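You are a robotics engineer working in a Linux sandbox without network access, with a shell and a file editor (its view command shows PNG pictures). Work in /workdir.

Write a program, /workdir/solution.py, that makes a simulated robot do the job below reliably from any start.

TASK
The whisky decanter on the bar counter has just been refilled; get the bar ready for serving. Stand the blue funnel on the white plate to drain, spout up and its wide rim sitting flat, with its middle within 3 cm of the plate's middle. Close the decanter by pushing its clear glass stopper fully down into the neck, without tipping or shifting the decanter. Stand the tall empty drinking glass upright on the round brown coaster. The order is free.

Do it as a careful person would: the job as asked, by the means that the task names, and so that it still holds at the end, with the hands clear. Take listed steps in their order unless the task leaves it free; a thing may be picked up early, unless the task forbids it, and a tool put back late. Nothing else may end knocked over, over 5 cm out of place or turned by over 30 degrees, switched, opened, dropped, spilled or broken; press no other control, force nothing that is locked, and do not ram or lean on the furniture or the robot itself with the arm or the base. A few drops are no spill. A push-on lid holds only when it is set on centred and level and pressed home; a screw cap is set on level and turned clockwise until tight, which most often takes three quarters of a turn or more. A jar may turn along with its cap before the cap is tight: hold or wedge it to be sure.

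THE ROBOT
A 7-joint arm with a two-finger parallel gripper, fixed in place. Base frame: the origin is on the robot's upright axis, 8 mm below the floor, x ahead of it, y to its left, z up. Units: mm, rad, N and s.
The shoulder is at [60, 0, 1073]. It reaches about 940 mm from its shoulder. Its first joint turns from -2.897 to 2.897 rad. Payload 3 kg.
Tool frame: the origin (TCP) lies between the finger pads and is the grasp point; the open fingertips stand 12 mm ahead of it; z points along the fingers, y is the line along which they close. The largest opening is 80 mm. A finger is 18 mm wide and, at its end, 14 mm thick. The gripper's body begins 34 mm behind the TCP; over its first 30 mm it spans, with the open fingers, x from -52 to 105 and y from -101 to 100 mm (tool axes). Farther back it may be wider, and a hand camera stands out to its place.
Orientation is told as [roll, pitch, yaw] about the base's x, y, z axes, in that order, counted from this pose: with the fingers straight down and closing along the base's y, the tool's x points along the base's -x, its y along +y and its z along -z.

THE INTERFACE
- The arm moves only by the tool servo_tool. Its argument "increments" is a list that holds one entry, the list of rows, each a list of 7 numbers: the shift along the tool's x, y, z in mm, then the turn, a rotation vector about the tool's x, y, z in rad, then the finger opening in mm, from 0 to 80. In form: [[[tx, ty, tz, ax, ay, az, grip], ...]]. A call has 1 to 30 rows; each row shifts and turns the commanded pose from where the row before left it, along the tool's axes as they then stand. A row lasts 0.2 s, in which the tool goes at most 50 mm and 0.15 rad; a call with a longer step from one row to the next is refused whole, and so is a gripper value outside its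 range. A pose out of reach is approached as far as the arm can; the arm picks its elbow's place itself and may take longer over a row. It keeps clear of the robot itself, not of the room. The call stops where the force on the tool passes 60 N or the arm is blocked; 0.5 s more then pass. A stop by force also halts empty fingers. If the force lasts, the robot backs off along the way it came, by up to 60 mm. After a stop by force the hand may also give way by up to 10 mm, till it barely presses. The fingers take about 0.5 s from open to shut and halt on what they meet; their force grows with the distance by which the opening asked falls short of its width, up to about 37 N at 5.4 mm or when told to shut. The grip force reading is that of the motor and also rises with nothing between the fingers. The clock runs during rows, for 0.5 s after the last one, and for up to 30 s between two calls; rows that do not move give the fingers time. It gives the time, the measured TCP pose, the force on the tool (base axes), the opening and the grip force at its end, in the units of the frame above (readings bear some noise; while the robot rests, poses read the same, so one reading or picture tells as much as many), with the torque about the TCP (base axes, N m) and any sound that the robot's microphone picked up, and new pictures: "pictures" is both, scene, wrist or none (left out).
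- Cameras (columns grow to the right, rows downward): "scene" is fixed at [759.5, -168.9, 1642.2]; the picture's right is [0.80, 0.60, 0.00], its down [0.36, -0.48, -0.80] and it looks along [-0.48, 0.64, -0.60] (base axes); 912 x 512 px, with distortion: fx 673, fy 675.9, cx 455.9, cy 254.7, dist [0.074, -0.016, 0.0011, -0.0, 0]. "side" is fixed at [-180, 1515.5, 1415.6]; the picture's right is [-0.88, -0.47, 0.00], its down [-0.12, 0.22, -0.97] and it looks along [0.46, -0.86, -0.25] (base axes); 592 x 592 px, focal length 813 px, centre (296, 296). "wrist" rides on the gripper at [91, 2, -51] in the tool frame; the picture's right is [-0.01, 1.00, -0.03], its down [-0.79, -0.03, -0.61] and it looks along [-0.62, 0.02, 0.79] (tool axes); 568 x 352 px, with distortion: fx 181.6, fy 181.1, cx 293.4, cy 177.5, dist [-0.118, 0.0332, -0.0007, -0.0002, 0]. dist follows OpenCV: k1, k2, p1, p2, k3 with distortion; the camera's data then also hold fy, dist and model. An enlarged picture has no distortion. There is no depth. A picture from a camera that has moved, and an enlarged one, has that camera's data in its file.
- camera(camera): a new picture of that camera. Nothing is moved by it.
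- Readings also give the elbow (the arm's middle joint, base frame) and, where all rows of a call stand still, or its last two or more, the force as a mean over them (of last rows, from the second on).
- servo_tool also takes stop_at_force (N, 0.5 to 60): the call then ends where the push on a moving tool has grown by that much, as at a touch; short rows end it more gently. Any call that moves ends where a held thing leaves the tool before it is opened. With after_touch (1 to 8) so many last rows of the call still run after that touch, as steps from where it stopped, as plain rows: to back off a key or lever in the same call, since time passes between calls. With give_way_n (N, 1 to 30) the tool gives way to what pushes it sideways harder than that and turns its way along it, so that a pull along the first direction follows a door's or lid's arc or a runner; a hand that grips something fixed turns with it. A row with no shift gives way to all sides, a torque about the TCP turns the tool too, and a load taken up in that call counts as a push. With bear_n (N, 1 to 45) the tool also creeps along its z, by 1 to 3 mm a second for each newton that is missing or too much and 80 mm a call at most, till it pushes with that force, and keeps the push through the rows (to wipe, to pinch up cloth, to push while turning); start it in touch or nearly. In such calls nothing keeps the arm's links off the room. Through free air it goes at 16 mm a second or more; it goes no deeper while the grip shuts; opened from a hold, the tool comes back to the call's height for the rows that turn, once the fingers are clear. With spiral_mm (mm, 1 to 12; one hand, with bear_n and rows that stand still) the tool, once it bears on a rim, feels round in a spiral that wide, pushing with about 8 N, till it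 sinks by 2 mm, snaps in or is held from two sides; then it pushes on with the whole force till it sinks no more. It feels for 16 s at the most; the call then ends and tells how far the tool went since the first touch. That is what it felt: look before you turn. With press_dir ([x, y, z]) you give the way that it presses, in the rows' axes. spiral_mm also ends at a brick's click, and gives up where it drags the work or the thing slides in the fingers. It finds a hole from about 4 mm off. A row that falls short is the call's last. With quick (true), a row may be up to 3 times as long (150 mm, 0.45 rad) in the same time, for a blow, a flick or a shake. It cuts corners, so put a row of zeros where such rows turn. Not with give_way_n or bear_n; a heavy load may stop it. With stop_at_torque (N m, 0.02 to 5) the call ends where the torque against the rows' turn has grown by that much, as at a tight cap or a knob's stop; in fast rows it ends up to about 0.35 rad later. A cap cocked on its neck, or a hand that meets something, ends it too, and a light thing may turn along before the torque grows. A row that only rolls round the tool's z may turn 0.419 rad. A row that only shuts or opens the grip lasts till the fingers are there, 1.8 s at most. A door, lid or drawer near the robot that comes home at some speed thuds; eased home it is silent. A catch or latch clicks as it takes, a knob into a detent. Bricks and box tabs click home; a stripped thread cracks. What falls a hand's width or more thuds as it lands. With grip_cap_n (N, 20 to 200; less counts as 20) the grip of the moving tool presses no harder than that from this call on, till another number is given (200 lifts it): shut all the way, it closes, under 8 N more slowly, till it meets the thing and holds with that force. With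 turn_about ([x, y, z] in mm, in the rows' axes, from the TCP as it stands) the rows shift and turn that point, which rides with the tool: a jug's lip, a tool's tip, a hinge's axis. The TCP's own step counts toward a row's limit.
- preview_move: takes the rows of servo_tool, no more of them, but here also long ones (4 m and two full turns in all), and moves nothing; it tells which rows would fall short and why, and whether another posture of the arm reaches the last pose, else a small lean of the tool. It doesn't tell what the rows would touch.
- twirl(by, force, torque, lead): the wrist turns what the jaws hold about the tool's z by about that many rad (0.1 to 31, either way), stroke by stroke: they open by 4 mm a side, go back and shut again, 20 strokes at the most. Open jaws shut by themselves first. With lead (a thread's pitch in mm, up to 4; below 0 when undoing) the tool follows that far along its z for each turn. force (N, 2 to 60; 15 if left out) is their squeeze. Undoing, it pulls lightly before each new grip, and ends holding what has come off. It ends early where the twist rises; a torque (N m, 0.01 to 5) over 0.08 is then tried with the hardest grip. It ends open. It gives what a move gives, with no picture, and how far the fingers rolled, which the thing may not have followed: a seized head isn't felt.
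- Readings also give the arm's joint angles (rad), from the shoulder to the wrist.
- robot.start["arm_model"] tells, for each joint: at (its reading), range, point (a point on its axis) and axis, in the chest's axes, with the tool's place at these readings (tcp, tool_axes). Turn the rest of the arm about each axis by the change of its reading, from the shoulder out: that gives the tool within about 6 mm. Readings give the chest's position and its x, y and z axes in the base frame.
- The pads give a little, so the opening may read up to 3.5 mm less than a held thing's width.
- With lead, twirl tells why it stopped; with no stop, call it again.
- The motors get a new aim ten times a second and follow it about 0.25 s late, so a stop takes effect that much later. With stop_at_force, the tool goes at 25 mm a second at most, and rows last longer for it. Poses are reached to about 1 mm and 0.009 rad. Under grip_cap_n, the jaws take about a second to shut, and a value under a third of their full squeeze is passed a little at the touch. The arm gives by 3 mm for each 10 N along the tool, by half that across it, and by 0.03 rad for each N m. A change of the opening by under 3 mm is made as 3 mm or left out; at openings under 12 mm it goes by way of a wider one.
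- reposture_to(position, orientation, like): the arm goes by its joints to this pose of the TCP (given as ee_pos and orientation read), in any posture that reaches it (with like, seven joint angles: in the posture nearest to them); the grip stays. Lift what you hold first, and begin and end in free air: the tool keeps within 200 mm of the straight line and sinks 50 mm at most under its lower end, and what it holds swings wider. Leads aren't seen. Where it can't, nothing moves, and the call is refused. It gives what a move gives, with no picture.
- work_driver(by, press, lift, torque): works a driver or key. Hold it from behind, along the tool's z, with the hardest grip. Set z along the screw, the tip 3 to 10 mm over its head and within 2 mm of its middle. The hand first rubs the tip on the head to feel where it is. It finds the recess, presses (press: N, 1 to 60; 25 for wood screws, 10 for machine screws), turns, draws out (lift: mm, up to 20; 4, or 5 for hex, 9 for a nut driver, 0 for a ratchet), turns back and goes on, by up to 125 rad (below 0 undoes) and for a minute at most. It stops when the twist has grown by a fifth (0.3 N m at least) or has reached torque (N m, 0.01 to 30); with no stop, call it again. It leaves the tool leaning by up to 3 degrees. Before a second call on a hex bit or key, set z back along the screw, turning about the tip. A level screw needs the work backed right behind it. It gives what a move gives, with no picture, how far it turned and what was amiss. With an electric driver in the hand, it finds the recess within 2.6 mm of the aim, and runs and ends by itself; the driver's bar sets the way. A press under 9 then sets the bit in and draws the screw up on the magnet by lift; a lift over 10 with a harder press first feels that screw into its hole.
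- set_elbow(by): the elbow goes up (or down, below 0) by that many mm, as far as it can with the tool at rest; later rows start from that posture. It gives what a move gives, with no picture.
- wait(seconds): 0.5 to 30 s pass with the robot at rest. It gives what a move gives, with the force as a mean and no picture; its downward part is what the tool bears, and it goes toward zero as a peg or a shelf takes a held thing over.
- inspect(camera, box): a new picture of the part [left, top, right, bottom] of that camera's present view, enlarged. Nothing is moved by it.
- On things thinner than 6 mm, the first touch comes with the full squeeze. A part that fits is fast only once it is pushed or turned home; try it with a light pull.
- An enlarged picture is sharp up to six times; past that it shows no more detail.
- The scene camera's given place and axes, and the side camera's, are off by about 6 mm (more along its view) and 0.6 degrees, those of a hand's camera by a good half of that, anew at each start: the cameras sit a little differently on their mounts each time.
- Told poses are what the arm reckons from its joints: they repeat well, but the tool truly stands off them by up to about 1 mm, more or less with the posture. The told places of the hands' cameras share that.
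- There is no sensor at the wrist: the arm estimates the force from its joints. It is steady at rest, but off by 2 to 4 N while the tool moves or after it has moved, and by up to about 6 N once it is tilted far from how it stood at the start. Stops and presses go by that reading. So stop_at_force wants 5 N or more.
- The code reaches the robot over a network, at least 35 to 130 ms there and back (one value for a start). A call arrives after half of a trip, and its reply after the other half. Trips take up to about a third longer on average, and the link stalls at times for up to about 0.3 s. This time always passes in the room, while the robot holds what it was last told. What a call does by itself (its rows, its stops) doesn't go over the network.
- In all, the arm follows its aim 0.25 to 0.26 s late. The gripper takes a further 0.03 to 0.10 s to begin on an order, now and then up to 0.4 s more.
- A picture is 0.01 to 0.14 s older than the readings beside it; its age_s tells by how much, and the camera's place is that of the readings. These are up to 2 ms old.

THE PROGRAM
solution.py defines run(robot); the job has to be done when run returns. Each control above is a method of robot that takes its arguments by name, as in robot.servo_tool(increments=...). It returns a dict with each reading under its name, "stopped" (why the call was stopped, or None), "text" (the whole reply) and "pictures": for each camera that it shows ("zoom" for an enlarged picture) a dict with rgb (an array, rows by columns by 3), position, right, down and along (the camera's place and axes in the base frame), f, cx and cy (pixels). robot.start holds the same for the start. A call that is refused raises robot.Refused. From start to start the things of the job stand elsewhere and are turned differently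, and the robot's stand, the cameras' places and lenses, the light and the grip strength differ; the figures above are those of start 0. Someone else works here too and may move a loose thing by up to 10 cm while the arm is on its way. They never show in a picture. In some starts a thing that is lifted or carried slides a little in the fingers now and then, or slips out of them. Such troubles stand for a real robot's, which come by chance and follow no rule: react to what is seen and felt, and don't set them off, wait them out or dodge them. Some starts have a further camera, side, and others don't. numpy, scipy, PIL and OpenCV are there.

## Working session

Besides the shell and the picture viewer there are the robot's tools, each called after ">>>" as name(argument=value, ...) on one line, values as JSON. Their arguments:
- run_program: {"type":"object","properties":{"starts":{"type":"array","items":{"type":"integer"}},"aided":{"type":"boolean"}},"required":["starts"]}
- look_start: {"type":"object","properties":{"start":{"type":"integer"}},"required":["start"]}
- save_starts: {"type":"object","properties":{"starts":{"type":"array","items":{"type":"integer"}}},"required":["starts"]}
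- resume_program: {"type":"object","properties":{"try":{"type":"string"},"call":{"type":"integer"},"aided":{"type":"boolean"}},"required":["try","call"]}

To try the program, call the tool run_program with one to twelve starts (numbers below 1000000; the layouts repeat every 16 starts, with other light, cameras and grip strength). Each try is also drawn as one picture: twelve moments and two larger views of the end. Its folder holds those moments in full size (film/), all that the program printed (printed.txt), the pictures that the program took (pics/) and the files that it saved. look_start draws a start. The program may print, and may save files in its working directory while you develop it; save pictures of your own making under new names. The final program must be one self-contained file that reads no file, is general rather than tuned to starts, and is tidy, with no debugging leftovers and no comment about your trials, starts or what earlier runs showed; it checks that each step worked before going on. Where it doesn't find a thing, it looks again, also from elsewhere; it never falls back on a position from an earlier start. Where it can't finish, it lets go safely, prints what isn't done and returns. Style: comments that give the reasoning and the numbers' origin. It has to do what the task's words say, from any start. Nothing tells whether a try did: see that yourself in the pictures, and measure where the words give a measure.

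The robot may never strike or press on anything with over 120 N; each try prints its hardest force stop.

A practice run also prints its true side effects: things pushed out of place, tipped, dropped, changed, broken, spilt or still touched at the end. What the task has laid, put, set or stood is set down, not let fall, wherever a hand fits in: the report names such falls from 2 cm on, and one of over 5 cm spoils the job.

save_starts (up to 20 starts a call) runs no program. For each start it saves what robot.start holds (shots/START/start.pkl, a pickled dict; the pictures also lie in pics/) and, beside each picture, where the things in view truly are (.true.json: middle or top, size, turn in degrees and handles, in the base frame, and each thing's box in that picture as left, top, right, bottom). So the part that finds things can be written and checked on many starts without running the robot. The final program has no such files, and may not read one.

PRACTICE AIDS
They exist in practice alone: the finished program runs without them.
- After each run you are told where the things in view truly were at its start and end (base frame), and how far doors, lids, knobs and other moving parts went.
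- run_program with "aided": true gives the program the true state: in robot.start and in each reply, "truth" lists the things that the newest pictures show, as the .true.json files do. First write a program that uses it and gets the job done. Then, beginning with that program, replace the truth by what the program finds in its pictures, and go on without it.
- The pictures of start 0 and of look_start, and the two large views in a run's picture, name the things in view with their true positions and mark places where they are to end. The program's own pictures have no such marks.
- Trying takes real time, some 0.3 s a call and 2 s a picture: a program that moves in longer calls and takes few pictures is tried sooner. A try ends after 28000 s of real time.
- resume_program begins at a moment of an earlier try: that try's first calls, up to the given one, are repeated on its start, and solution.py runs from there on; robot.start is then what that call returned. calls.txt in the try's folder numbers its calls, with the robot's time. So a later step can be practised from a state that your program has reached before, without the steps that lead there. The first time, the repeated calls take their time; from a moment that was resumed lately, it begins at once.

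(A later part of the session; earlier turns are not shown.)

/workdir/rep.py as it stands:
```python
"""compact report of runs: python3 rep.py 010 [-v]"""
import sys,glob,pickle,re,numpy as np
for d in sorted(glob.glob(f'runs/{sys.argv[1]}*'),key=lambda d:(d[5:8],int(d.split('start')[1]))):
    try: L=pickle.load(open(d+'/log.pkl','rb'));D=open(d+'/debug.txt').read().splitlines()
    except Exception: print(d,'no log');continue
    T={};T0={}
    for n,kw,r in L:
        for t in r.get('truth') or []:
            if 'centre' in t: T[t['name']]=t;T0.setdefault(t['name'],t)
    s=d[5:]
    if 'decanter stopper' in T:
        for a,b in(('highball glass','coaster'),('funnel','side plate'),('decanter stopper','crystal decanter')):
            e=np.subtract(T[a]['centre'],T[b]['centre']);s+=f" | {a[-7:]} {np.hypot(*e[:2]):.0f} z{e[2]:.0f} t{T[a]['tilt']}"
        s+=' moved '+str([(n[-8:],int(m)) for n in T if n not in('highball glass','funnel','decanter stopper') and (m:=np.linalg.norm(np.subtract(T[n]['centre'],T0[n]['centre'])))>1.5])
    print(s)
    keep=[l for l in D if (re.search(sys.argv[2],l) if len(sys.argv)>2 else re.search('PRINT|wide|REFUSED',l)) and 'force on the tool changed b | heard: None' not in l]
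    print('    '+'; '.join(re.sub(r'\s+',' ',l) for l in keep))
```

>>> run_program(starts=[61,62,63,64,65,66,68,71], aided=true)

```text
start 61: the program ran to its end; ended at 300 s after 154 calls; force stops 0; side effects: none; picture: runs/011_start61/film.png
truly, at the start (base frame, mm): funnel middle [245.0, 435.0, 987.0], turned -48.0 degrees; side plate middle [116.0, 594.0, 934.0], turned 38.0 degrees; crystal decanter middle [384.0, 334.0, 1028.0], turned 144.0 degrees; highball glass middle [441.0, 589.0, 997.0], turned -38.0 degrees; coaster middle [173.0, 801.0, 928.0], turned 123.0 degrees; whisky tumbler middle [581.0, 480.0, 1461.0], turned -40.0 degrees; green tea box middle [596.0, 340.0, 984.0], turned -130.0 degrees
truly, at the end (base frame, mm): funnel middle [117.0, 598.0, 993.0], turned -4.0 degrees; side plate middle [116.0, 594.0, 934.0], turned 38.0 degrees; crystal decanter middle [385.0, 333.0, 1028.0], turned 144.0 degrees; highball glass middle [174.0, 799.0, 1004.0], turned -31.0 degrees; coaster middle [173.0, 801.0, 928.0], turned 123.0 degrees; decanter stopper middle [385.0, 333.0, 1147.0], turned -177.0 degrees; green tea box middle [596.0, 340.0, 984.0], turned -130.0 degrees; whisky tumbler middle [581.0, 480.0, 1461.0], turned -40.0 degrees; wine cork middle [574.0, 502.0, 946.0], turned -48.0 degrees
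truly, parts that move: left bar cabinet drawer slides from 0 (shut) to 408 (open) mm: 0 at the start, 0 to 0 on the way, 0 at the end
Looking again, because the glass met nothing to stand on.
Not done: []

start 62: the program ran to its end; ended at 234 s after 131 calls; force stops 0; side effects: none; picture: runs/011_start62/film.png
truly, at the start (base frame, mm): funnel middle [281.0, 240.0, 972.0], turned -102.0 degrees; side plate middle [99.0, 523.0, 919.0], turned -125.0 degrees; crystal decanter middle [427.0, 134.0, 1013.0], turned 91.0 degrees; highball glass middle [394.0, 496.0, 982.0], turned -25.0 degrees; coaster middle [218.0, 701.0, 913.0], turned 62.0 degrees; decanter stopper middle [474.0, 309.0, 947.0], turned -42.0 degrees; oregano jar middle [585.0, 183.0, 957.0], turned -89.0 degrees
truly, at the end (base frame, mm): funnel middle [99.0, 525.0, 978.0], turned -4.0 degrees; side plate middle [99.0, 523.0, 919.0], turned -125.0 degrees; crystal decanter middle [427.0, 134.0, 1013.0], turned 91.0 degrees; highball glass middle [219.0, 700.0, 989.0], turned -11.0 degrees; coaster middle [218.0, 701.0, 913.0], turned 62.0 degrees; decanter stopper middle [427.0, 134.0, 1132.0], turned -30.0 degrees; oregano jar middle [585.0, 183.0, 957.0], turned -89.0 degrees
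truly, parts that move: left glass cabinet left door turns from 0 (shut) to 92 (open) degrees: 11.7 at the start, 11.7 to 11.7 on the way, 11.7 at the end; left glass cabinet right door turns from 0 (shut) to 92 (open) degrees: 0 at the start, 0 to 0 on the way, 0 at the end; left bar cabinet drawer slides from 0 (shut) to 408 (open) mm: 0 at the start, 0 to 0 on the way, 0 at the end
Not done: []

start 63: the program ran to its end; ended at 208 s after 113 calls; force stops 0; side effects: none; picture: runs/011_start63/film.png
truly, at the start (base frame, mm): funnel middle [465.0, 120.0, 975.0], turned 68.0 degrees; side plate middle [509.0, 359.0, 923.0], turned -179.0 degrees; crystal decanter middle [444.0, -81.0, 1016.0], turned -137.0 degrees; highball glass middle [683.0, 162.0, 985.0], turned 125.0 degrees; coaster middle [703.0, 416.0, 916.0], turned -32.0 degrees; whisky tumbler middle [743.0, -28.0, 1450.0], turned -80.0 degrees
truly, at the end (base frame, mm): funnel middle [509.0, 359.0, 982.0], turned 166.0 degrees; side plate middle [509.0, 359.0, 923.0], turned -179.0 degrees; crystal decanter middle [444.0, -80.0, 1016.0], turned -137.0 degrees; highball glass middle [705.0, 416.0, 992.0], turned 128.0 degrees; coaster middle [703.0, 416.0, 916.0], turned -32.0 degrees; decanter stopper middle [444.0, -80.0, 1136.0], turned -109.0 degrees; whisky tumbler middle [743.0, -28.0, 1450.0], turned -80.0 degrees
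truly, parts that move: left bar cabinet drawer slides from 0 (shut) to 408 (open) mm: 0 at the start, 0 to 0 on the way, 0 at the end
Not done: []

start 64: the program ran to its end; ended at 214 s after 109 calls; force stops 0; side effects: none; picture: runs/011_start64/film.png
truly, at the start (base frame, mm): funnel middle [325.0, 342.0, 985.0], turned -136.0 degrees; side plate middle [244.0, 553.0, 932.0], turned 112.0 degrees; crystal decanter middle [447.0, 209.0, 1026.0], turned -73.0 degrees; highball glass middle [479.0, 551.0, 995.0], turned -47.0 degrees; coaster middle [576.0, 670.0, 926.0], turned 151.0 degrees; whisky tumbler middle [642.0, 414.0, 1460.0], turned -42.0 degrees; whisky tumbler middle [567.0, 501.0, 1460.0], turned -47.0 degrees
truly, at the end (base frame, mm): funnel middle [242.0, 554.0, 991.0], turned -94.0 degrees; side plate middle [244.0, 553.0, 932.0], turned 112.0 degrees; crystal decanter middle [447.0, 209.0, 1026.0], turned -73.0 degrees; highball glass middle [575.0, 671.0, 1002.0], turned 43.0 degrees; coaster middle [576.0, 670.0, 926.0], turned 151.0 degrees; decanter stopper middle [447.0, 209.0, 1145.0], turned -12.0 degrees; whisky tumbler middle [642.0, 414.0, 1460.0], turned -42.0 degrees; whisky tumbler middle [567.0, 501.0, 1460.0], turned -47.0 degrees
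truly, parts that move: left bar cabinet drawer slides from 0 (shut) to 408 (open) mm: 0 at the start, 0 to 0 on the way, 0 at the end
Not done: []

start 65: the program ran to its end; ended at 184 s after 105 calls; force stops 0; side effects: none; picture: runs/011_start65/film.png
truly, at the start (base frame, mm): funnel middle [386.0, 506.0, 968.0], turned 76.0 degrees; side plate middle [130.0, 543.0, 915.0], turned -27.0 degrees; crystal decanter middle [541.0, 448.0, 1009.0], turned 42.0 degrees; highball glass middle [272.0, 745.0, 978.0], turned 170.0 degrees; coaster middle [114.0, 755.0, 909.0], turned -28.0 degrees; bitters bottle middle [338.0, 641.0, 970.0], turned -10.0 degrees
truly, at the end (base frame, mm): funnel middle [129.0, 544.0, 974.0], turned 106.0 degrees; side plate middle [130.0, 543.0, 915.0], turned -27.0 degrees; crystal decanter middle [541.0, 447.0, 1009.0], turned 42.0 degrees; highball glass middle [115.0, 756.0, 985.0], turned 178.0 degrees; coaster middle [114.0, 755.0, 909.0], turned -28.0 degrees; decanter stopper middle [541.0, 447.0, 1128.0], turned 6.0 degrees
truly, parts that move: left bar cabinet drawer slides from 0 (shut) to 408 (open) mm: 52.2 at the start, 52.2 to 52.2 on the way, 52.2 at the end
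Not done: []

start 66: the program ran to its end; ended at 196 s after 102 calls; force stops 0; side effects: none; picture: runs/011_start66/film.png
truly, at the start (base frame, mm): funnel middle [333.0, 453.0, 974.0], turned 65.0 degrees; side plate middle [204.0, 611.0, 922.0], turned -49.0 degrees; crystal decanter middle [443.0, 275.0, 1015.0], turned 89.0 degrees; highball glass middle [468.0, 569.0, 984.0], turned -58.0 degrees; coaster middle [391.0, 689.0, 915.0], turned -94.0 degrees
truly, at the end (base frame, mm): funnel middle [204.0, 612.0, 980.0], turned 84.0 degrees; side plate middle [204.0, 611.0, 922.0], turned -49.0 degrees; crystal decanter middle [444.0, 275.0, 1015.0], turned 89.0 degrees; highball glass middle [391.0, 689.0, 991.0], turned -53.0 degrees; coaster middle [391.0, 689.0, 915.0], turned -94.0 degrees; decanter stopper middle [444.0, 275.0, 1135.0], turned 15.0 degrees; rooibos box middle [628.0, 336.0, 972.0], turned -166.0 degrees
truly, parts that move: left bar cabinet drawer slides from 0 (shut) to 408 (open) mm: 0 at the start, 0 to 0 on the way, 0 at the end
Not done: []

start 68: the program crashed; ended at 3 s after 2 calls; force stops 0; side effects: none; picture: runs/011_start68/film.png
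truly, at the start (base frame, mm): funnel middle [342.0, 499.0, 973.0], turned -25.0 degrees; side plate middle [173.0, 657.0, 921.0], turned -24.0 degrees; crystal decanter middle [450.0, 246.0, 1014.0], turned -34.0 degrees; highball glass middle [447.0, 611.0, 983.0], turned -48.0 degrees; coaster middle [314.0, 882.0, 914.0], turned -92.0 degrees
truly, at the end (base frame, mm): funnel middle [342.0, 499.0, 973.0], turned -25.0 degrees; side plate middle [173.0, 657.0, 921.0], turned -24.0 degrees; crystal decanter middle [450.0, 246.0, 1014.0], turned -34.0 degrees; highball glass middle [447.0, 611.0, 983.0], turned -48.0 degrees; coaster middle [314.0, 882.0, 914.0], turned -92.0 degrees
Traceback (most recent call last):
  File "solution.py", line 1436, in run
    try: _run(_L)
         ~~~~^^^^
  File "solution.py", line 1385, in run
    bar = Bar(arm, Eyes(robot, arm))
  File "solution.py", line 1107, in __init__
    self.counter = self._find_counter()
                   ~~~~~~~~~~~~~~~~~~^^
  File "solution.py", line 1127, in _find_counter
    self.arm.move(stance, 16)
    ~~~~~~~~~~~~~^^^^^^^^^^^^
  File "solution.py", line 1039, in move
    self.glide([self.stance, goal], step, **options)
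    ~~~~~~~~~~^^^^^^^^^^^^^^^^^^^^^^^^^^^^^^^^^^^^^^
  File "solution.py", line 1015, in glide
    raise Trouble(f"the arm fell short: {stopped}")
<run_path>.Trouble: the arm fell short: None

start 71: the program ran to its end; ended at 190 s after 108 calls; force stops 0; side effects: none; picture: runs/011_start71/film.png
truly, at the start (base frame, mm): funnel middle [424.0, 349.0, 968.0], turned -130.0 degrees; side plate middle [257.0, 519.0, 915.0], turned 101.0 degrees; crystal decanter middle [523.0, 220.0, 1009.0], turned -138.0 degrees; highball glass middle [471.0, 554.0, 978.0], turned 37.0 degrees; coaster middle [391.0, 790.0, 909.0], turned 167.0 degrees; whisky tumbler middle [588.0, 508.0, 1443.0], turned -47.0 degrees; whisky tumbler middle [662.0, 420.0, 1443.0], turned -42.0 degrees; whisky tumbler middle [513.0, 598.0, 1443.0], turned -56.0 degrees
truly, at the end (base frame, mm): funnel middle [259.0, 520.0, 974.0], turned -80.0 degrees; side plate middle [257.0, 519.0, 915.0], turned 101.0 degrees; crystal decanter middle [524.0, 220.0, 1009.0], turned -138.0 degrees; highball glass middle [391.0, 789.0, 985.0], turned 51.0 degrees; coaster middle [391.0, 789.0, 909.0], turned 167.0 degrees; decanter stopper middle [524.0, 220.0, 1128.0], turned -2.0 degrees; whisky tumbler middle [662.0, 420.0, 1443.0], turned -42.0 degrees; drink can middle [666.0, 343.0, 966.0], turned 88.0 degrees; whisky tumbler middle [588.0, 508.0, 1443.0], turned -47.0 degrees
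truly, parts that move: left bar cabinet drawer slides from 0 (shut) to 408 (open) mm: 0 at the start, 0 to 0 on the way, 0 at the end
Not done: []
```

```bash
cd /workdir && python3 rep.py 011 'PRINT|wide|REF|ERR|thud' && python3 slides.py 011
```

```text
011_start61 | l glass 2 z76 t0 | funnel 4 z59 t0 | stopper 0 z119 t0 moved [('ot glass', 81)]
    [26] ERR dz 1.1 co 1.6 pl 1.2 fu 1.3 gl 0.5 de 1.1 st 0.8; [40] PRINT Looking again, because the glass met nothing to stand on.; [70] ERR dz 0.6 co 1.4 pl 1.1 fu 1.2 gl 1.1 de 0.9 st 0.7; [154] ERR dz 0.0 co 1.5 pl 1.4 fu 0.7 gl 0.7 de 0.8 st 0.2; [154] PRINT Not done: []
011_start62 | l glass 1 z76 t0 | funnel 2 z59 t0 | stopper 0 z119 t0 moved []
    [28] REFUSED reposture_to it found no way there; nothing moved [ 1.5 -0.8 0.1 2.1 -0.1 1.1 -3. ]; [30] REFUSED reposture_to it found no way there; nothing moved [ 1.5 -0.8 0.1 2.1 -0.1 1.1 -3. ]; [32] ERR dz 1.3 co 0.5 pl 1.0 fu 0.4 gl 0.1 de 0.2 st 0.3; [56] wide funnel 0.65 [-44.3 83.7 0. ]; [117] REFUSED reposture_to it found no way there; nothing moved [ 1.6 -0.9 0. 2.2 -0. 1.2 -3. ]; [118] REFUSED reposture_to it found no way there; nothing moved [ 1.6 -0.9 0. 2.2 -0. 1.2 -3. ]; [127] ERR dz 1.9 co 1.3 pl 0.6 fu 0.1 gl 1.2 de 1.3 st 1.4; [127] PRINT Not done: []
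011_start63 | l glass 2 z76 t0 | funnel 0 z59 t0 | stopper 0 z120 t0 moved []
    [28] ERR dz -0.5 co 1.0 pl 0.4 fu 0.3 gl 0.6 de 0.2 st 0.3; [50] wide funnel 0.88 [ 19.4 -63.1 0. ]; [113] ERR dz 0.3 co 1.3 pl 0.5 fu 0.3 gl 1.2 de 0.3 st 0.7; [113] PRINT Not done: []
011_start64 | l glass 1 z76 t0 | funnel 2 z59 t0 | stopper 0 z119 t0 moved [(' tumbler', 114)]
    [26] ERR dz -0.7 co 2.2 pl 1.2 fu 1.0 gl 2.4 de 1.4 st 1.9; [109] ERR dz 1.1 co 2.5 pl 1.5 fu 1.7 gl 2.3 de 0.6 st 0.8; [109] PRINT Not done: []
011_start65 | l glass 1 z76 t0 | funnel 1 z59 t0 | stopper 0 z119 t0 moved [('ine cork', 581), (' stopper', 83), ('le stick', 86)]
    [27] ERR dz 1.2 co 0.5 pl 0.7 fu 0.3 gl 0.5 de 0.4 st 0.8; [105] ERR dz 2.0 co 1.0 pl 0.6 fu 0.2 gl 0.7 de 0.5 st 0.7; [105] PRINT Not done: []
011_start66 | l glass 0 z76 t0 | funnel 1 z58 t0 | stopper 0 z120 t0 moved []
    [24] ERR dz 0.4 co 0.1 pl 1.5 fu 0.8 gl 0.1 de 0.1 st 0.3; [102] ERR dz 0.6 co 0.2 pl 1.3 fu 0.7 gl 0.2 de 1.3 st 1.3; [102] PRINT Not done: []
011_start68
    [0] REFUSED reposture_to it found no way there; nothing moved [ 1.7 -0.8 0. 2.3 0. 1.7 0. ]
011_start71 | l glass 0 z76 t0 | funnel 2 z59 t0 | stopper 0 z119 t0 moved []
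    [27] ERR dz 0.3 co 0.8 pl 0.1 fu 0.7 gl 0.7 de 0.2 st 1.0; [108] ERR dz 1.7 co 0.7 pl 0.3 fu 0.8 gl 1.5 de 0.7 st 0.6; [108] PRINT Not done: []
011_start61 
011_start62 [51] funnel MOVED [-46.  86.   0.] tilt 0 dist 257>112 t=95.6
011_start63 [45] funnel MOVED [ 15. -68.   0.] tilt 0 dist 173>120 t=79.5
011_start64 
011_start65 
011_start66 
011_start68 
011_start71 [51] funnel slid [  1.   0. -12.] tilt 1 at 28; [52] funnel slid [ 0. -1. -2.] tilt 1 at 118; [53] funnel slid [-0.  0. -3.] tilt 0 at 239
```

```bash
cd /workdir && wc -l src/*.py && cat build.sh && cat src/00_head.py src/10_kin.py src/20_view.py src/30_counter.py
```

```text
   41 src/00_head.py
  131 src/10_kin.py
   89 src/20_view.py
  129 src/30_counter.py
  309 src/40_things.py
   56 src/45_clutter.py
  165 src/50_plan.py
  175 src/60_robot.py
  148 src/70_bar.py
  158 src/80_jobs.py
 1401 total
cd /workdir && cat src/[0-9]*.py dev_log.py > solution.py && python3 -m py_compile solution.py && wc -l solution.py
"""Get the bar ready: glass on the coaster, funnel on the plate, stopper in the decanter.

The hand camera surveys the counter.  Each thing is found by matching its
shape, a solid of revolution, in several pictures at once; the same outlines
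correct the cameras' mounting errors.  All else on the counter becomes a
height map that, with the wall cabinet, the moves are planned around.  Every
thing is looked at again just before it is touched and after it is let go.

Units: mm, rad, N.  Places are in the base frame unless they are called
(u, v, w): along the counter's front edge, toward the wall, and above the top.
"""
import cv2
import numpy as np
from scipy import ndimage
from scipy.spatial.transform import Rotation

UP = np.array([0.0, 0.0, 1.0])


class Trouble(Exception):
    """A step did not work out; the text tells what was seen or felt."""


def unit(v):
    return v / np.maximum(np.linalg.norm(v, axis=-1, keepdims=True), 1e-9)


def level(angle):
    """Horizontal unit vectors at these angles from the x axis."""
    return np.stack([np.cos(angle), np.sin(angle), np.zeros_like(angle)], -1)


def ramp(x, low, high):
    """0 at low, 1 at high, straight between and level beyond."""
    return np.clip((x - low) / (high - low), 0, 1)


def turn(vector):
    return Rotation.from_rotvec(vector).as_matrix()


# ---------------------------------------------------------------- the arm's shape

SHOULDER = np.array([60.0, 0.0, 1073.0])
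FINGERS_DOWN = np.diag([-1.0, 1.0, -1.0])    # the tool's axes at orientation 0

# Link lengths, as the points of arm_model give them.  Both long links are
# cranked at the elbow, and the last joint's axis passes beside the wrist.
UPPER_ARM, FOREARM, CRANK, WRIST_OFFSET, HAND_LENGTH = 316.0, 384.0, 82.5, 88.0, 207.2

# Balls (x, y, z, radius) that cover the links, each in the frame that
# link_frames gives it.  The forearm bulges to its left beside the wrist.
LINK_BALLS = [
    [(0, 0, 130, 62), (0, 0, 220, 62), (82, 40, 316, 66), (82, -40, 316, 66)],
    [(0, 0, -300, 62), (0, 0, -230, 58), (0, 45, -170, 52), (0, 80, -110, 42),
     (0, 88, -55, 42), (0, 78, 0, 54), (0, 5, 0, 56)],
    [(45, 0, 0, 50), (88, 0, -36, 50), (88, 0, 10, 50), (88, 0, 55, 48), (88, 0, 88, 48)],
    # The hand, in the tool frame: body, the grip above it, the box on its
    # back, and the camera with its bracket.
    [(0, y, z, 28) for y in (-78, -39, 0, 39, 78) for z in (-60, -100)]
    + [(0, -72, -122, 30), (-32, 0, -62, 32), (55, 0, -85, 22), (98, 0, -62, 28)],
]


def axes_of(orientation):
    return Rotation.from_euler("xyz", orientation).as_matrix() @ FINGERS_DOWN


def about(axis, angle):
    """Matrices that turn about the x (0), y (1) or z (2) axis."""
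    angle = np.asarray(angle, float)
    i, j = (axis + 1) % 3, (axis + 2) % 3
    m = np.zeros(angle.shape + (3, 3))
    m[..., axis, axis] = 1
    m[..., i, i] = m[..., j, j] = np.cos(angle)
    m[..., j, i] = np.sin(angle)
    m[..., i, j] = -m[..., j, i]
    return m


def bearing(point):
    """The direction in which a point lies from the arm's upright axis."""
    point = np.asarray(point)
    return np.arctan2(point[..., 1] - SHOULDER[1], point[..., 0] - SHOULDER[0])


def hand_axes(heading, tilt, roll):
    """Fingers leaning by tilt from straight down toward heading.  At roll 0
    the camera trails under them, at roll -pi it rides on top."""
    return about(2, heading) @ about(1, -np.asarray(tilt)) @ FINGERS_DOWN @ about(2, roll)


# A stance is a tool pose in terms that suit the arm: distance from its upright
# axis, bearing, height, heading less bearing, sideways lean, tilt and roll.
RADIAL, BEARING, HEIGHT, SWING, LEAN, TILT, ROLL = range(7)


def stance_at(tcp, heading, tilt, roll):
    return np.stack(np.broadcast_arrays(
        np.linalg.norm((tcp - SHOULDER)[..., :2], axis=-1), bearing(tcp), tcp[..., 2],
        heading - bearing(tcp), 0.0, tilt, roll), -1)


def pose_of(stance):
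    """The TCP and the tool's axes."""
    radial, toward, height, swing, lean, tilt, roll = np.moveaxis(stance, -1, 0)
    return (SHOULDER * (1, 1, 0) + radial[..., None] * level(toward) + height[..., None] * UP,
            about(2, toward + swing) @ about(0, lean) @ hand_axes(0, tilt, roll))


def raised(stance, by):
    return stance + by * np.eye(7)[HEIGHT]


def link_frames(q):
    """(origin, axes) of upper arm, forearm, wrist and tool at joint angles q."""
    q = np.moveaxis(np.asarray(q, float), -1, 0)
    upper = about(2, q[0]) @ about(1, q[1]) @ about(2, q[2])
    bent = upper @ about(1, q[3])
    wrist = SHOULDER + upper @ [CRANK, 0, UPPER_ARM] + bent @ [-CRANK, 0, FOREARM]
    fore = bent @ about(2, q[4])
    head = fore @ about(1, q[5])
    tcp = wrist + head @ [-WRIST_OFFSET, 0, HAND_LENGTH]
    return [(SHOULDER + 0 * tcp, upper), (wrist, fore), (wrist, head * [-1, -1, 1]),
            (tcp, head @ about(2, q[6]))]


def finger_balls(opening):
    return [(0, side * (opening / 2 + y), z, radius) for side in (-1, 1)
            for y, z, radius in ((6, 3, 11), (13, -20, 15))]


def arm_balls(q, riders=()):
    """Middles and radii of the balls that cover the arm and the hand's body,
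    and of further ones that ride in the tool frame."""
    links = LINK_BALLS[:3] + [LINK_BALLS[3] + list(riders)]
    middles = [origin[..., None, :] + np.array(balls)[:, :3] @ np.swapaxes(axes, -1, -2)
               for (origin, axes), balls in zip(link_frames(q), links)]
    return np.concatenate(middles, -2), np.concatenate(links)[:, 3]


def posture(stance):
    """Joint angles for stances, elbow up; NaN if out of reach.  With the whole
    arm in one upright plane they have a closed form.  Newton steps then add the
    sideways part of the hand's lean, twisting the arm as little as they can."""
    tcp, axes = pose_of(stance)
    toward, zero = stance[..., BEARING], 0 * stance[..., BEARING]
    pitch = np.arctan2((axes[..., 2] * level(toward)).sum(-1), -axes[..., 2, 2])
    out = stance[..., RADIAL] - HAND_LENGTH * np.sin(pitch) - WRIST_OFFSET * np.cos(pitch)
    up = tcp[..., 2] - SHOULDER[2] + HAND_LENGTH * np.cos(pitch) - WRIST_OFFSET * np.sin(pitch)
    a, b = np.hypot(UPPER_ARM, CRANK), np.hypot(FOREARM, CRANK)
    span = np.hypot(out, up).clip(150, a + b - 2)
    rise = np.arccos((span**2 + a * a - b * b) / (2 * span * a)) + np.arctan(CRANK / UPPER_ARM)
    fall = np.arccos((span**2 + b * b - a * a) / (2 * span * b)) + np.arctan(CRANK / FOREARM)
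    slope = np.arctan2(out, up)
    q = plain = np.stack([toward, slope - rise, zero, rise + fall, zero, np.pi - pitch - slope - fall,
                          stance[..., ROLL] - stance[..., SWING] * np.cos(pitch)], -1)
    lever = 300.0               # weighs a miss in rad against one in mm
    for steps_left in (3, 2, 1, 0):
        (shoulder, upper), (wrist, fore), _, (tool, tool_axes) = link_frames(q)
        miss = np.concatenate([(tcp - tool) / lever, np.cross(tool_axes, axes, axis=-2).sum(-1) / 2], -1)
        if not steps_left:
            return np.where(np.linalg.norm(miss, axis=-1, keepdims=True) < 0.01, q, np.nan)
        pivots = np.stack([shoulder] * 3 + [shoulder + upper @ [CRANK, 0, UPPER_ARM], wrist, wrist, tool], -2)
        spins = np.stack([UP + 0 * tool, level(q[..., 0] + np.pi / 2), upper[..., 2], upper[..., 1],
                          fore[..., 2], fore[..., 1], tool_axes[..., 2]], -2)
        effect = np.concatenate([np.cross(spins, tool[..., None, :] - pivots) / lever, spins], -1)
        jacobian = np.swapaxes(effect, -1, -2)
        wanted = miss[..., None] + jacobian @ (q - plain)[..., None]
        q = plain + (effect @ np.linalg.solve(jacobian @ effect + 1e-6 * np.eye(6), wanted))[..., 0]


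# ---------------------------------------------------------------- pictures

class View:
    """A picture with its camera.  `error` is shared by all views of a camera:
    how far it truly sits from its told place (shift and turn, in its own axes)."""

    def __init__(self, camera, picture, reading, error):
        self.camera, self.error = camera, error
        self.told_place = np.array(picture["position"], float)
        self.told_axes = Rotation.from_matrix(
            [picture["right"], picture["down"], picture["along"]]).as_matrix()
        self.focal = np.array([picture["f"], picture.get("fy", picture["f"])])
        # The told centre counts from the picture's corner, not its first pixel.
        self.centre = np.array([picture["cx"], picture["cy"]]) - 0.5
        self.dist = np.array(picture.get("dist", np.zeros(5)), float)
        self.rgb = np.asarray(picture["rgb"])
        self.size = np.array(self.rgb.shape[1::-1])
        # Logarithms make contrasts independent of exposure and colour cast.
        self.log = np.log(cv2.GaussianBlur(self.rgb.astype(np.float32), (0, 0), 0.6) + 12)
        self.grey = self.log.mean(2)
        self.open = self._unhidden(reading)

    def pose(self):
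        return (self.told_place + self.error[:3] @ self.told_axes,
                turn(self.error[3:]) @ self.told_axes)

    @property
    def place(self):
        return self.told_place + self.error[:3] @ self.told_axes

    def project(self, points):
        place, axes = self.pose()
        p = (points - place) @ axes.T
        depth = np.maximum(p[..., 2], 1.0)
        x, y = p[..., 0] / depth, p[..., 1] / depth
        k1, k2, p1, p2, k3 = self.dist
        r = np.minimum(x * x + y * y, 6.0)      # the polynomial is void far outside
        gain = 1 + r * (k1 + r * (k2 + r * k3)) + 2 * np.clip(p1 * y + p2 * x, -0.1, 0.1)
        return np.stack([x * gain + p2 * r, y * gain + p1 * r], -1) * self.focal + self.centre

    def rays(self, pixels):
        """The directions in which these pixels look."""
        matrix = np.array([[self.focal[0], 0, self.centre[0]],
                           [0, self.focal[1], self.centre[1]], [0, 0, 1]])
        flat = cv2.undistortPointsIter(pixels.reshape(-1, 1, 2).astype(float), matrix, self.dist,
                                       None, None, (cv2.TERM_CRITERIA_COUNT, 20, 0))[:, 0]
        return (np.c_[flat, np.ones(len(flat))] @ self.pose()[1]).reshape(pixels.shape[:-1] + (3,))

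    def scale(self, point):
        """Pixels for each mm at that point."""
        place, axes = self.pose()
        return self.focal[0] / max((point - place) @ axes[2], 1.0)

    def sees(self, pixels):
        return sample(self.open, pixels) > 0.99

    def blank(self, mask, points):
        """Clears the mask wherever the convex body with these corners shows."""
        cv2.fillConvexPoly(mask, cv2.convexHull(self.project(points).clip(-9999, 9999).astype(np.int32)), 0)

    def _unhidden(self, reading):
        """1 where the robot itself is not in the picture."""
        mask = np.ones(self.grey.shape, np.float32)
        tcp, axes = np.array(reading["ee_pos"]), axes_of(reading["orientation"])
        half = reading["finger_gap"] / 2
        for side in (-1, 1):
            finger = [(x, side * (half + y), z) for x in (-12, 12)
                      for y, z in ((-2, 15), (17, 15), (-2, -40), (32, -40))]
            self.blank(mask, tcp + np.array(finger) @ axes.T)
        if self.camera == "wrist":
            edge = self.project(tcp + np.linspace((20, -130, -31), (20, 130, -31), 12) @ axes.T)
            cv2.fillPoly(mask, [np.vstack([edge, edge[::-1] * (1, 0) + (0, 9999)]).astype(np.int32)], 0)
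        else:
            for middle, radius in zip(*arm_balls(reading["joint angles"])):
                if self.scale(middle) * radius < self.focal[0]:
                    cv2.circle(mask, self.project(middle).astype(int),
                               int(1.2 * radius * self.scale(middle)), 0, -1)
        return mask


def sample(image, pixels):
    """The image's values at pixels of any array shape; 0 outside it."""
    flat = np.clip(pixels, -9, 9999).astype(np.float32).reshape(-1, 2)
    grid = np.vstack([flat, np.zeros((-len(flat) % 512 or 512, 2), np.float32)])
    values = cv2.remap(image, grid.reshape(-1, 512, 2), None, cv2.INTER_LINEAR)
    return values.reshape((-1,) + image.shape[2:])[:len(flat)].reshape(
        pixels.shape[:-1] + image.shape[2:])


# ---------------------------------------------------------------- the counter

# The furniture's measures, triangulated from the cameras.  The top juts out
# over BAY_WIDTH from its left corner and runs on to the right STEP further back.
# The wall steps back too, at the right end of the cabinet that hangs over the bay.
BAY_WIDTH, STEP, WALL, FAR_WALL = 670.0, 132.0, 530.0, 595.0
CABINET_WIDTH, CABINET_FRONT, CABINET_UNDERSIDE = 640.0, 198.0, 435.0
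USUAL_HEIGHT = 915.0       # a kitchen top; only the first guess for measuring it

# Stretches of the top's outline: from, to, and the direction into the top.
COUNTER_EDGES = [((0, 0), (BAY_WIDTH, 0), (0, 1)), ((0, 0), (0, WALL), (1, 0)),
                 ((BAY_WIDTH, 0), (BAY_WIDTH, STEP), (-1, 0)),
                 ((BAY_WIDTH, STEP), (BAY_WIDTH + 500, STEP), (0, 1))]


class Counter:
    """The counter's frame: x, y, z of the top's front left corner, and its turn."""

    def __init__(self, state):
        self.state = np.array(state, float)

    @property
    def height(self):
        return self.state[2]

    def to_base(self, uvw):
        return self.state[:3] + np.asarray(uvw, float) @ about(2, self.state[3]).T

    def to_local(self, points):
        return (points - self.state[:3]) @ about(2, self.state[3])


def mesh(us, vs, w=0.0):
    """A grid of points, indexed [u, v]."""
    u, v = np.meshgrid(us, vs, indexing="ij")
    return np.stack([u, v, np.full(u.shape, w)], -1).astype(float)


def find_counter(views):
    """Lay the pictures onto the top's plane and try the outline at every turn
    and shift: the top is lighter than whatever lies beyond its edges.
    Gives the counter and the share of its outline that was seen."""
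    cell, n = 8.0, 180
    line = cell * np.arange(-n, n + 1)
    plane = mesh(line + SHOULDER[0], line, USUAL_HEIGHT)
    slope, seen = np.zeros(plane.shape[:2] + (2,), np.float32), 0
    for view in views:
        pixels = view.project(plane)
        valid = ndimage.binary_erosion(view.sees(pixels), iterations=4)
        if valid.any():
            grey = ndimage.median_filter(sample(view.grey, pixels), 5)
            light = ramp(ndimage.maximum_filter(grey, 7) - np.percentile(grey[valid], 90), -0.7, -0.35)
            g = np.stack(np.gradient(ndimage.gaussian_filter(grey, 1.5)), -1)
            slope += g * (valid * light / (np.linalg.norm(g, axis=-1) + 0.04))[..., None]
            seen = seen + valid
    slope /= np.sqrt(np.maximum(seen, 1))[..., None]

    # The work is within reach, so the shoulder stands before the bay.
    us, vs = n + np.arange(-125, 30), n + np.arange(15, 90)
    best = (-np.inf, None)
    for yaw in np.radians(np.arange(-180, 180, 1.5)):
        axes = about(2, yaw)[:2, :2]
        index = (plane[..., :2] - SHOULDER[:2]) @ axes.T / cell + n
        turned = sample(slope, index[..., ::-1]) @ axes
        sums = np.cumsum(turned[..., 0], 1), np.cumsum(turned[..., 1], 0)
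        score, length = 0, 0
        for start, end, inward in COUNTER_EDGES:
            table = sums[abs(inward[1])]
            a, b = (np.round(np.array(p) / cell).astype(int) for p in (start, end))
            score = score + sum(inward) * (table[np.ix_(us + b[0], vs + b[1])]
                                           - table[np.ix_(us + a[0], vs + a[1])])
            length += abs(b - a).sum()
        i, j = np.unravel_index(score.argmax(), score.shape)
        if score[i, j] / length > best[0]:
            corner = SHOULDER[:2] + axes @ [line[us[i]], line[vs[j]]]
            best = (score[i, j] / length, Counter([*corner, USUAL_HEIGHT, yaw]))
    return best[1], best[0]


def backdrop(view, counter):
    """What the bare furniture would look like.  Sets view.tint, the picture's
    log colour less that of top or wall, and view.backed, 1 where one of those
    two light, plain surfaces lies behind the pixel."""
    shrink = 4
    small = view.log[shrink // 2::shrink, shrink // 2::shrink]
    pixels = np.indices(small.shape[:2])[::-1].transpose(1, 2, 0) * shrink + shrink // 2
    eye = counter.to_local(view.place)
    rays = view.rays(pixels) @ about(2, counter.state[3])

    def meet(axis, value):
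        along = (value - eye[axis]) / (rays[..., axis] + 1e-12)
        return np.moveaxis(eye + np.where(along > 0, along, np.nan)[..., None] * rays, -1, 0)

    u, v, _ = meet(2, 0)
    top = ((u > 6) & (u < 1400) & (v > np.where(u < BAY_WIDTH - 6, 6, STEP + 6))
           & (v < np.where(u < CABINET_WIDTH, WALL, FAR_WALL)))
    u, _, w = meet(1, WALL)
    wall = (u > 6) & (u < CABINET_WIDTH) & (w > 0) & (w < CABINET_UNDERSIDE)
    u, _, w = meet(1, FAR_WALL)
    far_wall = (u > CABINET_WIDTH) & (u < 1400) & (w > 0) & (w < CABINET_UNDERSIDE)
    u, v, _ = meet(2, CABINET_UNDERSIDE)
    hidden = (u > -20) & (u < CABINET_WIDTH + 20) & (v > CABINET_FRONT - 20) & (eye[2] > CABINET_UNDERSIDE)

    plain = np.zeros_like(small) + (np.median(small[top], 0) if top.any() else 0)
    backed = np.zeros(top.shape, np.float32)
    for surface in (far_wall & ~hidden, top & ~hidden, wall & ~hidden):
        if surface.sum() > 30:
            # Smooth ever more finely, leaving out what stands out from the last round.
            guess = np.median(small[surface], 0)
            for width, tolerance in ((20, 0.35), (10, 0.2), (7, 0.13), (7, 0.1)):
                weight = (surface * np.exp(-(contrast(small - guess) / tolerance) ** 2)
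                          + 1e-4 * surface + 1e-12).astype(np.float32)
                guess = (cv2.GaussianBlur(small * weight[..., None], (0, 0), width)
                         / cv2.GaussianBlur(weight, (0, 0), width)[..., None])
            plain[surface], backed[surface] = guess[surface], 1

    def full(image):
        return cv2.resize(image.astype(np.float32), tuple(view.size))

    view.tint, view.backed = view.log - full(plain), full(backed)
    view.open = view.open * (full(hidden) == 0)


def contrast(tint):
    """How much a colour stands out.  Shade changes brightness but hardly hue."""
    grey = tint.mean(-1, keepdims=True)
    return np.hypot(grey[..., 0], 2 * np.linalg.norm(tint - grey, axis=-1))
```

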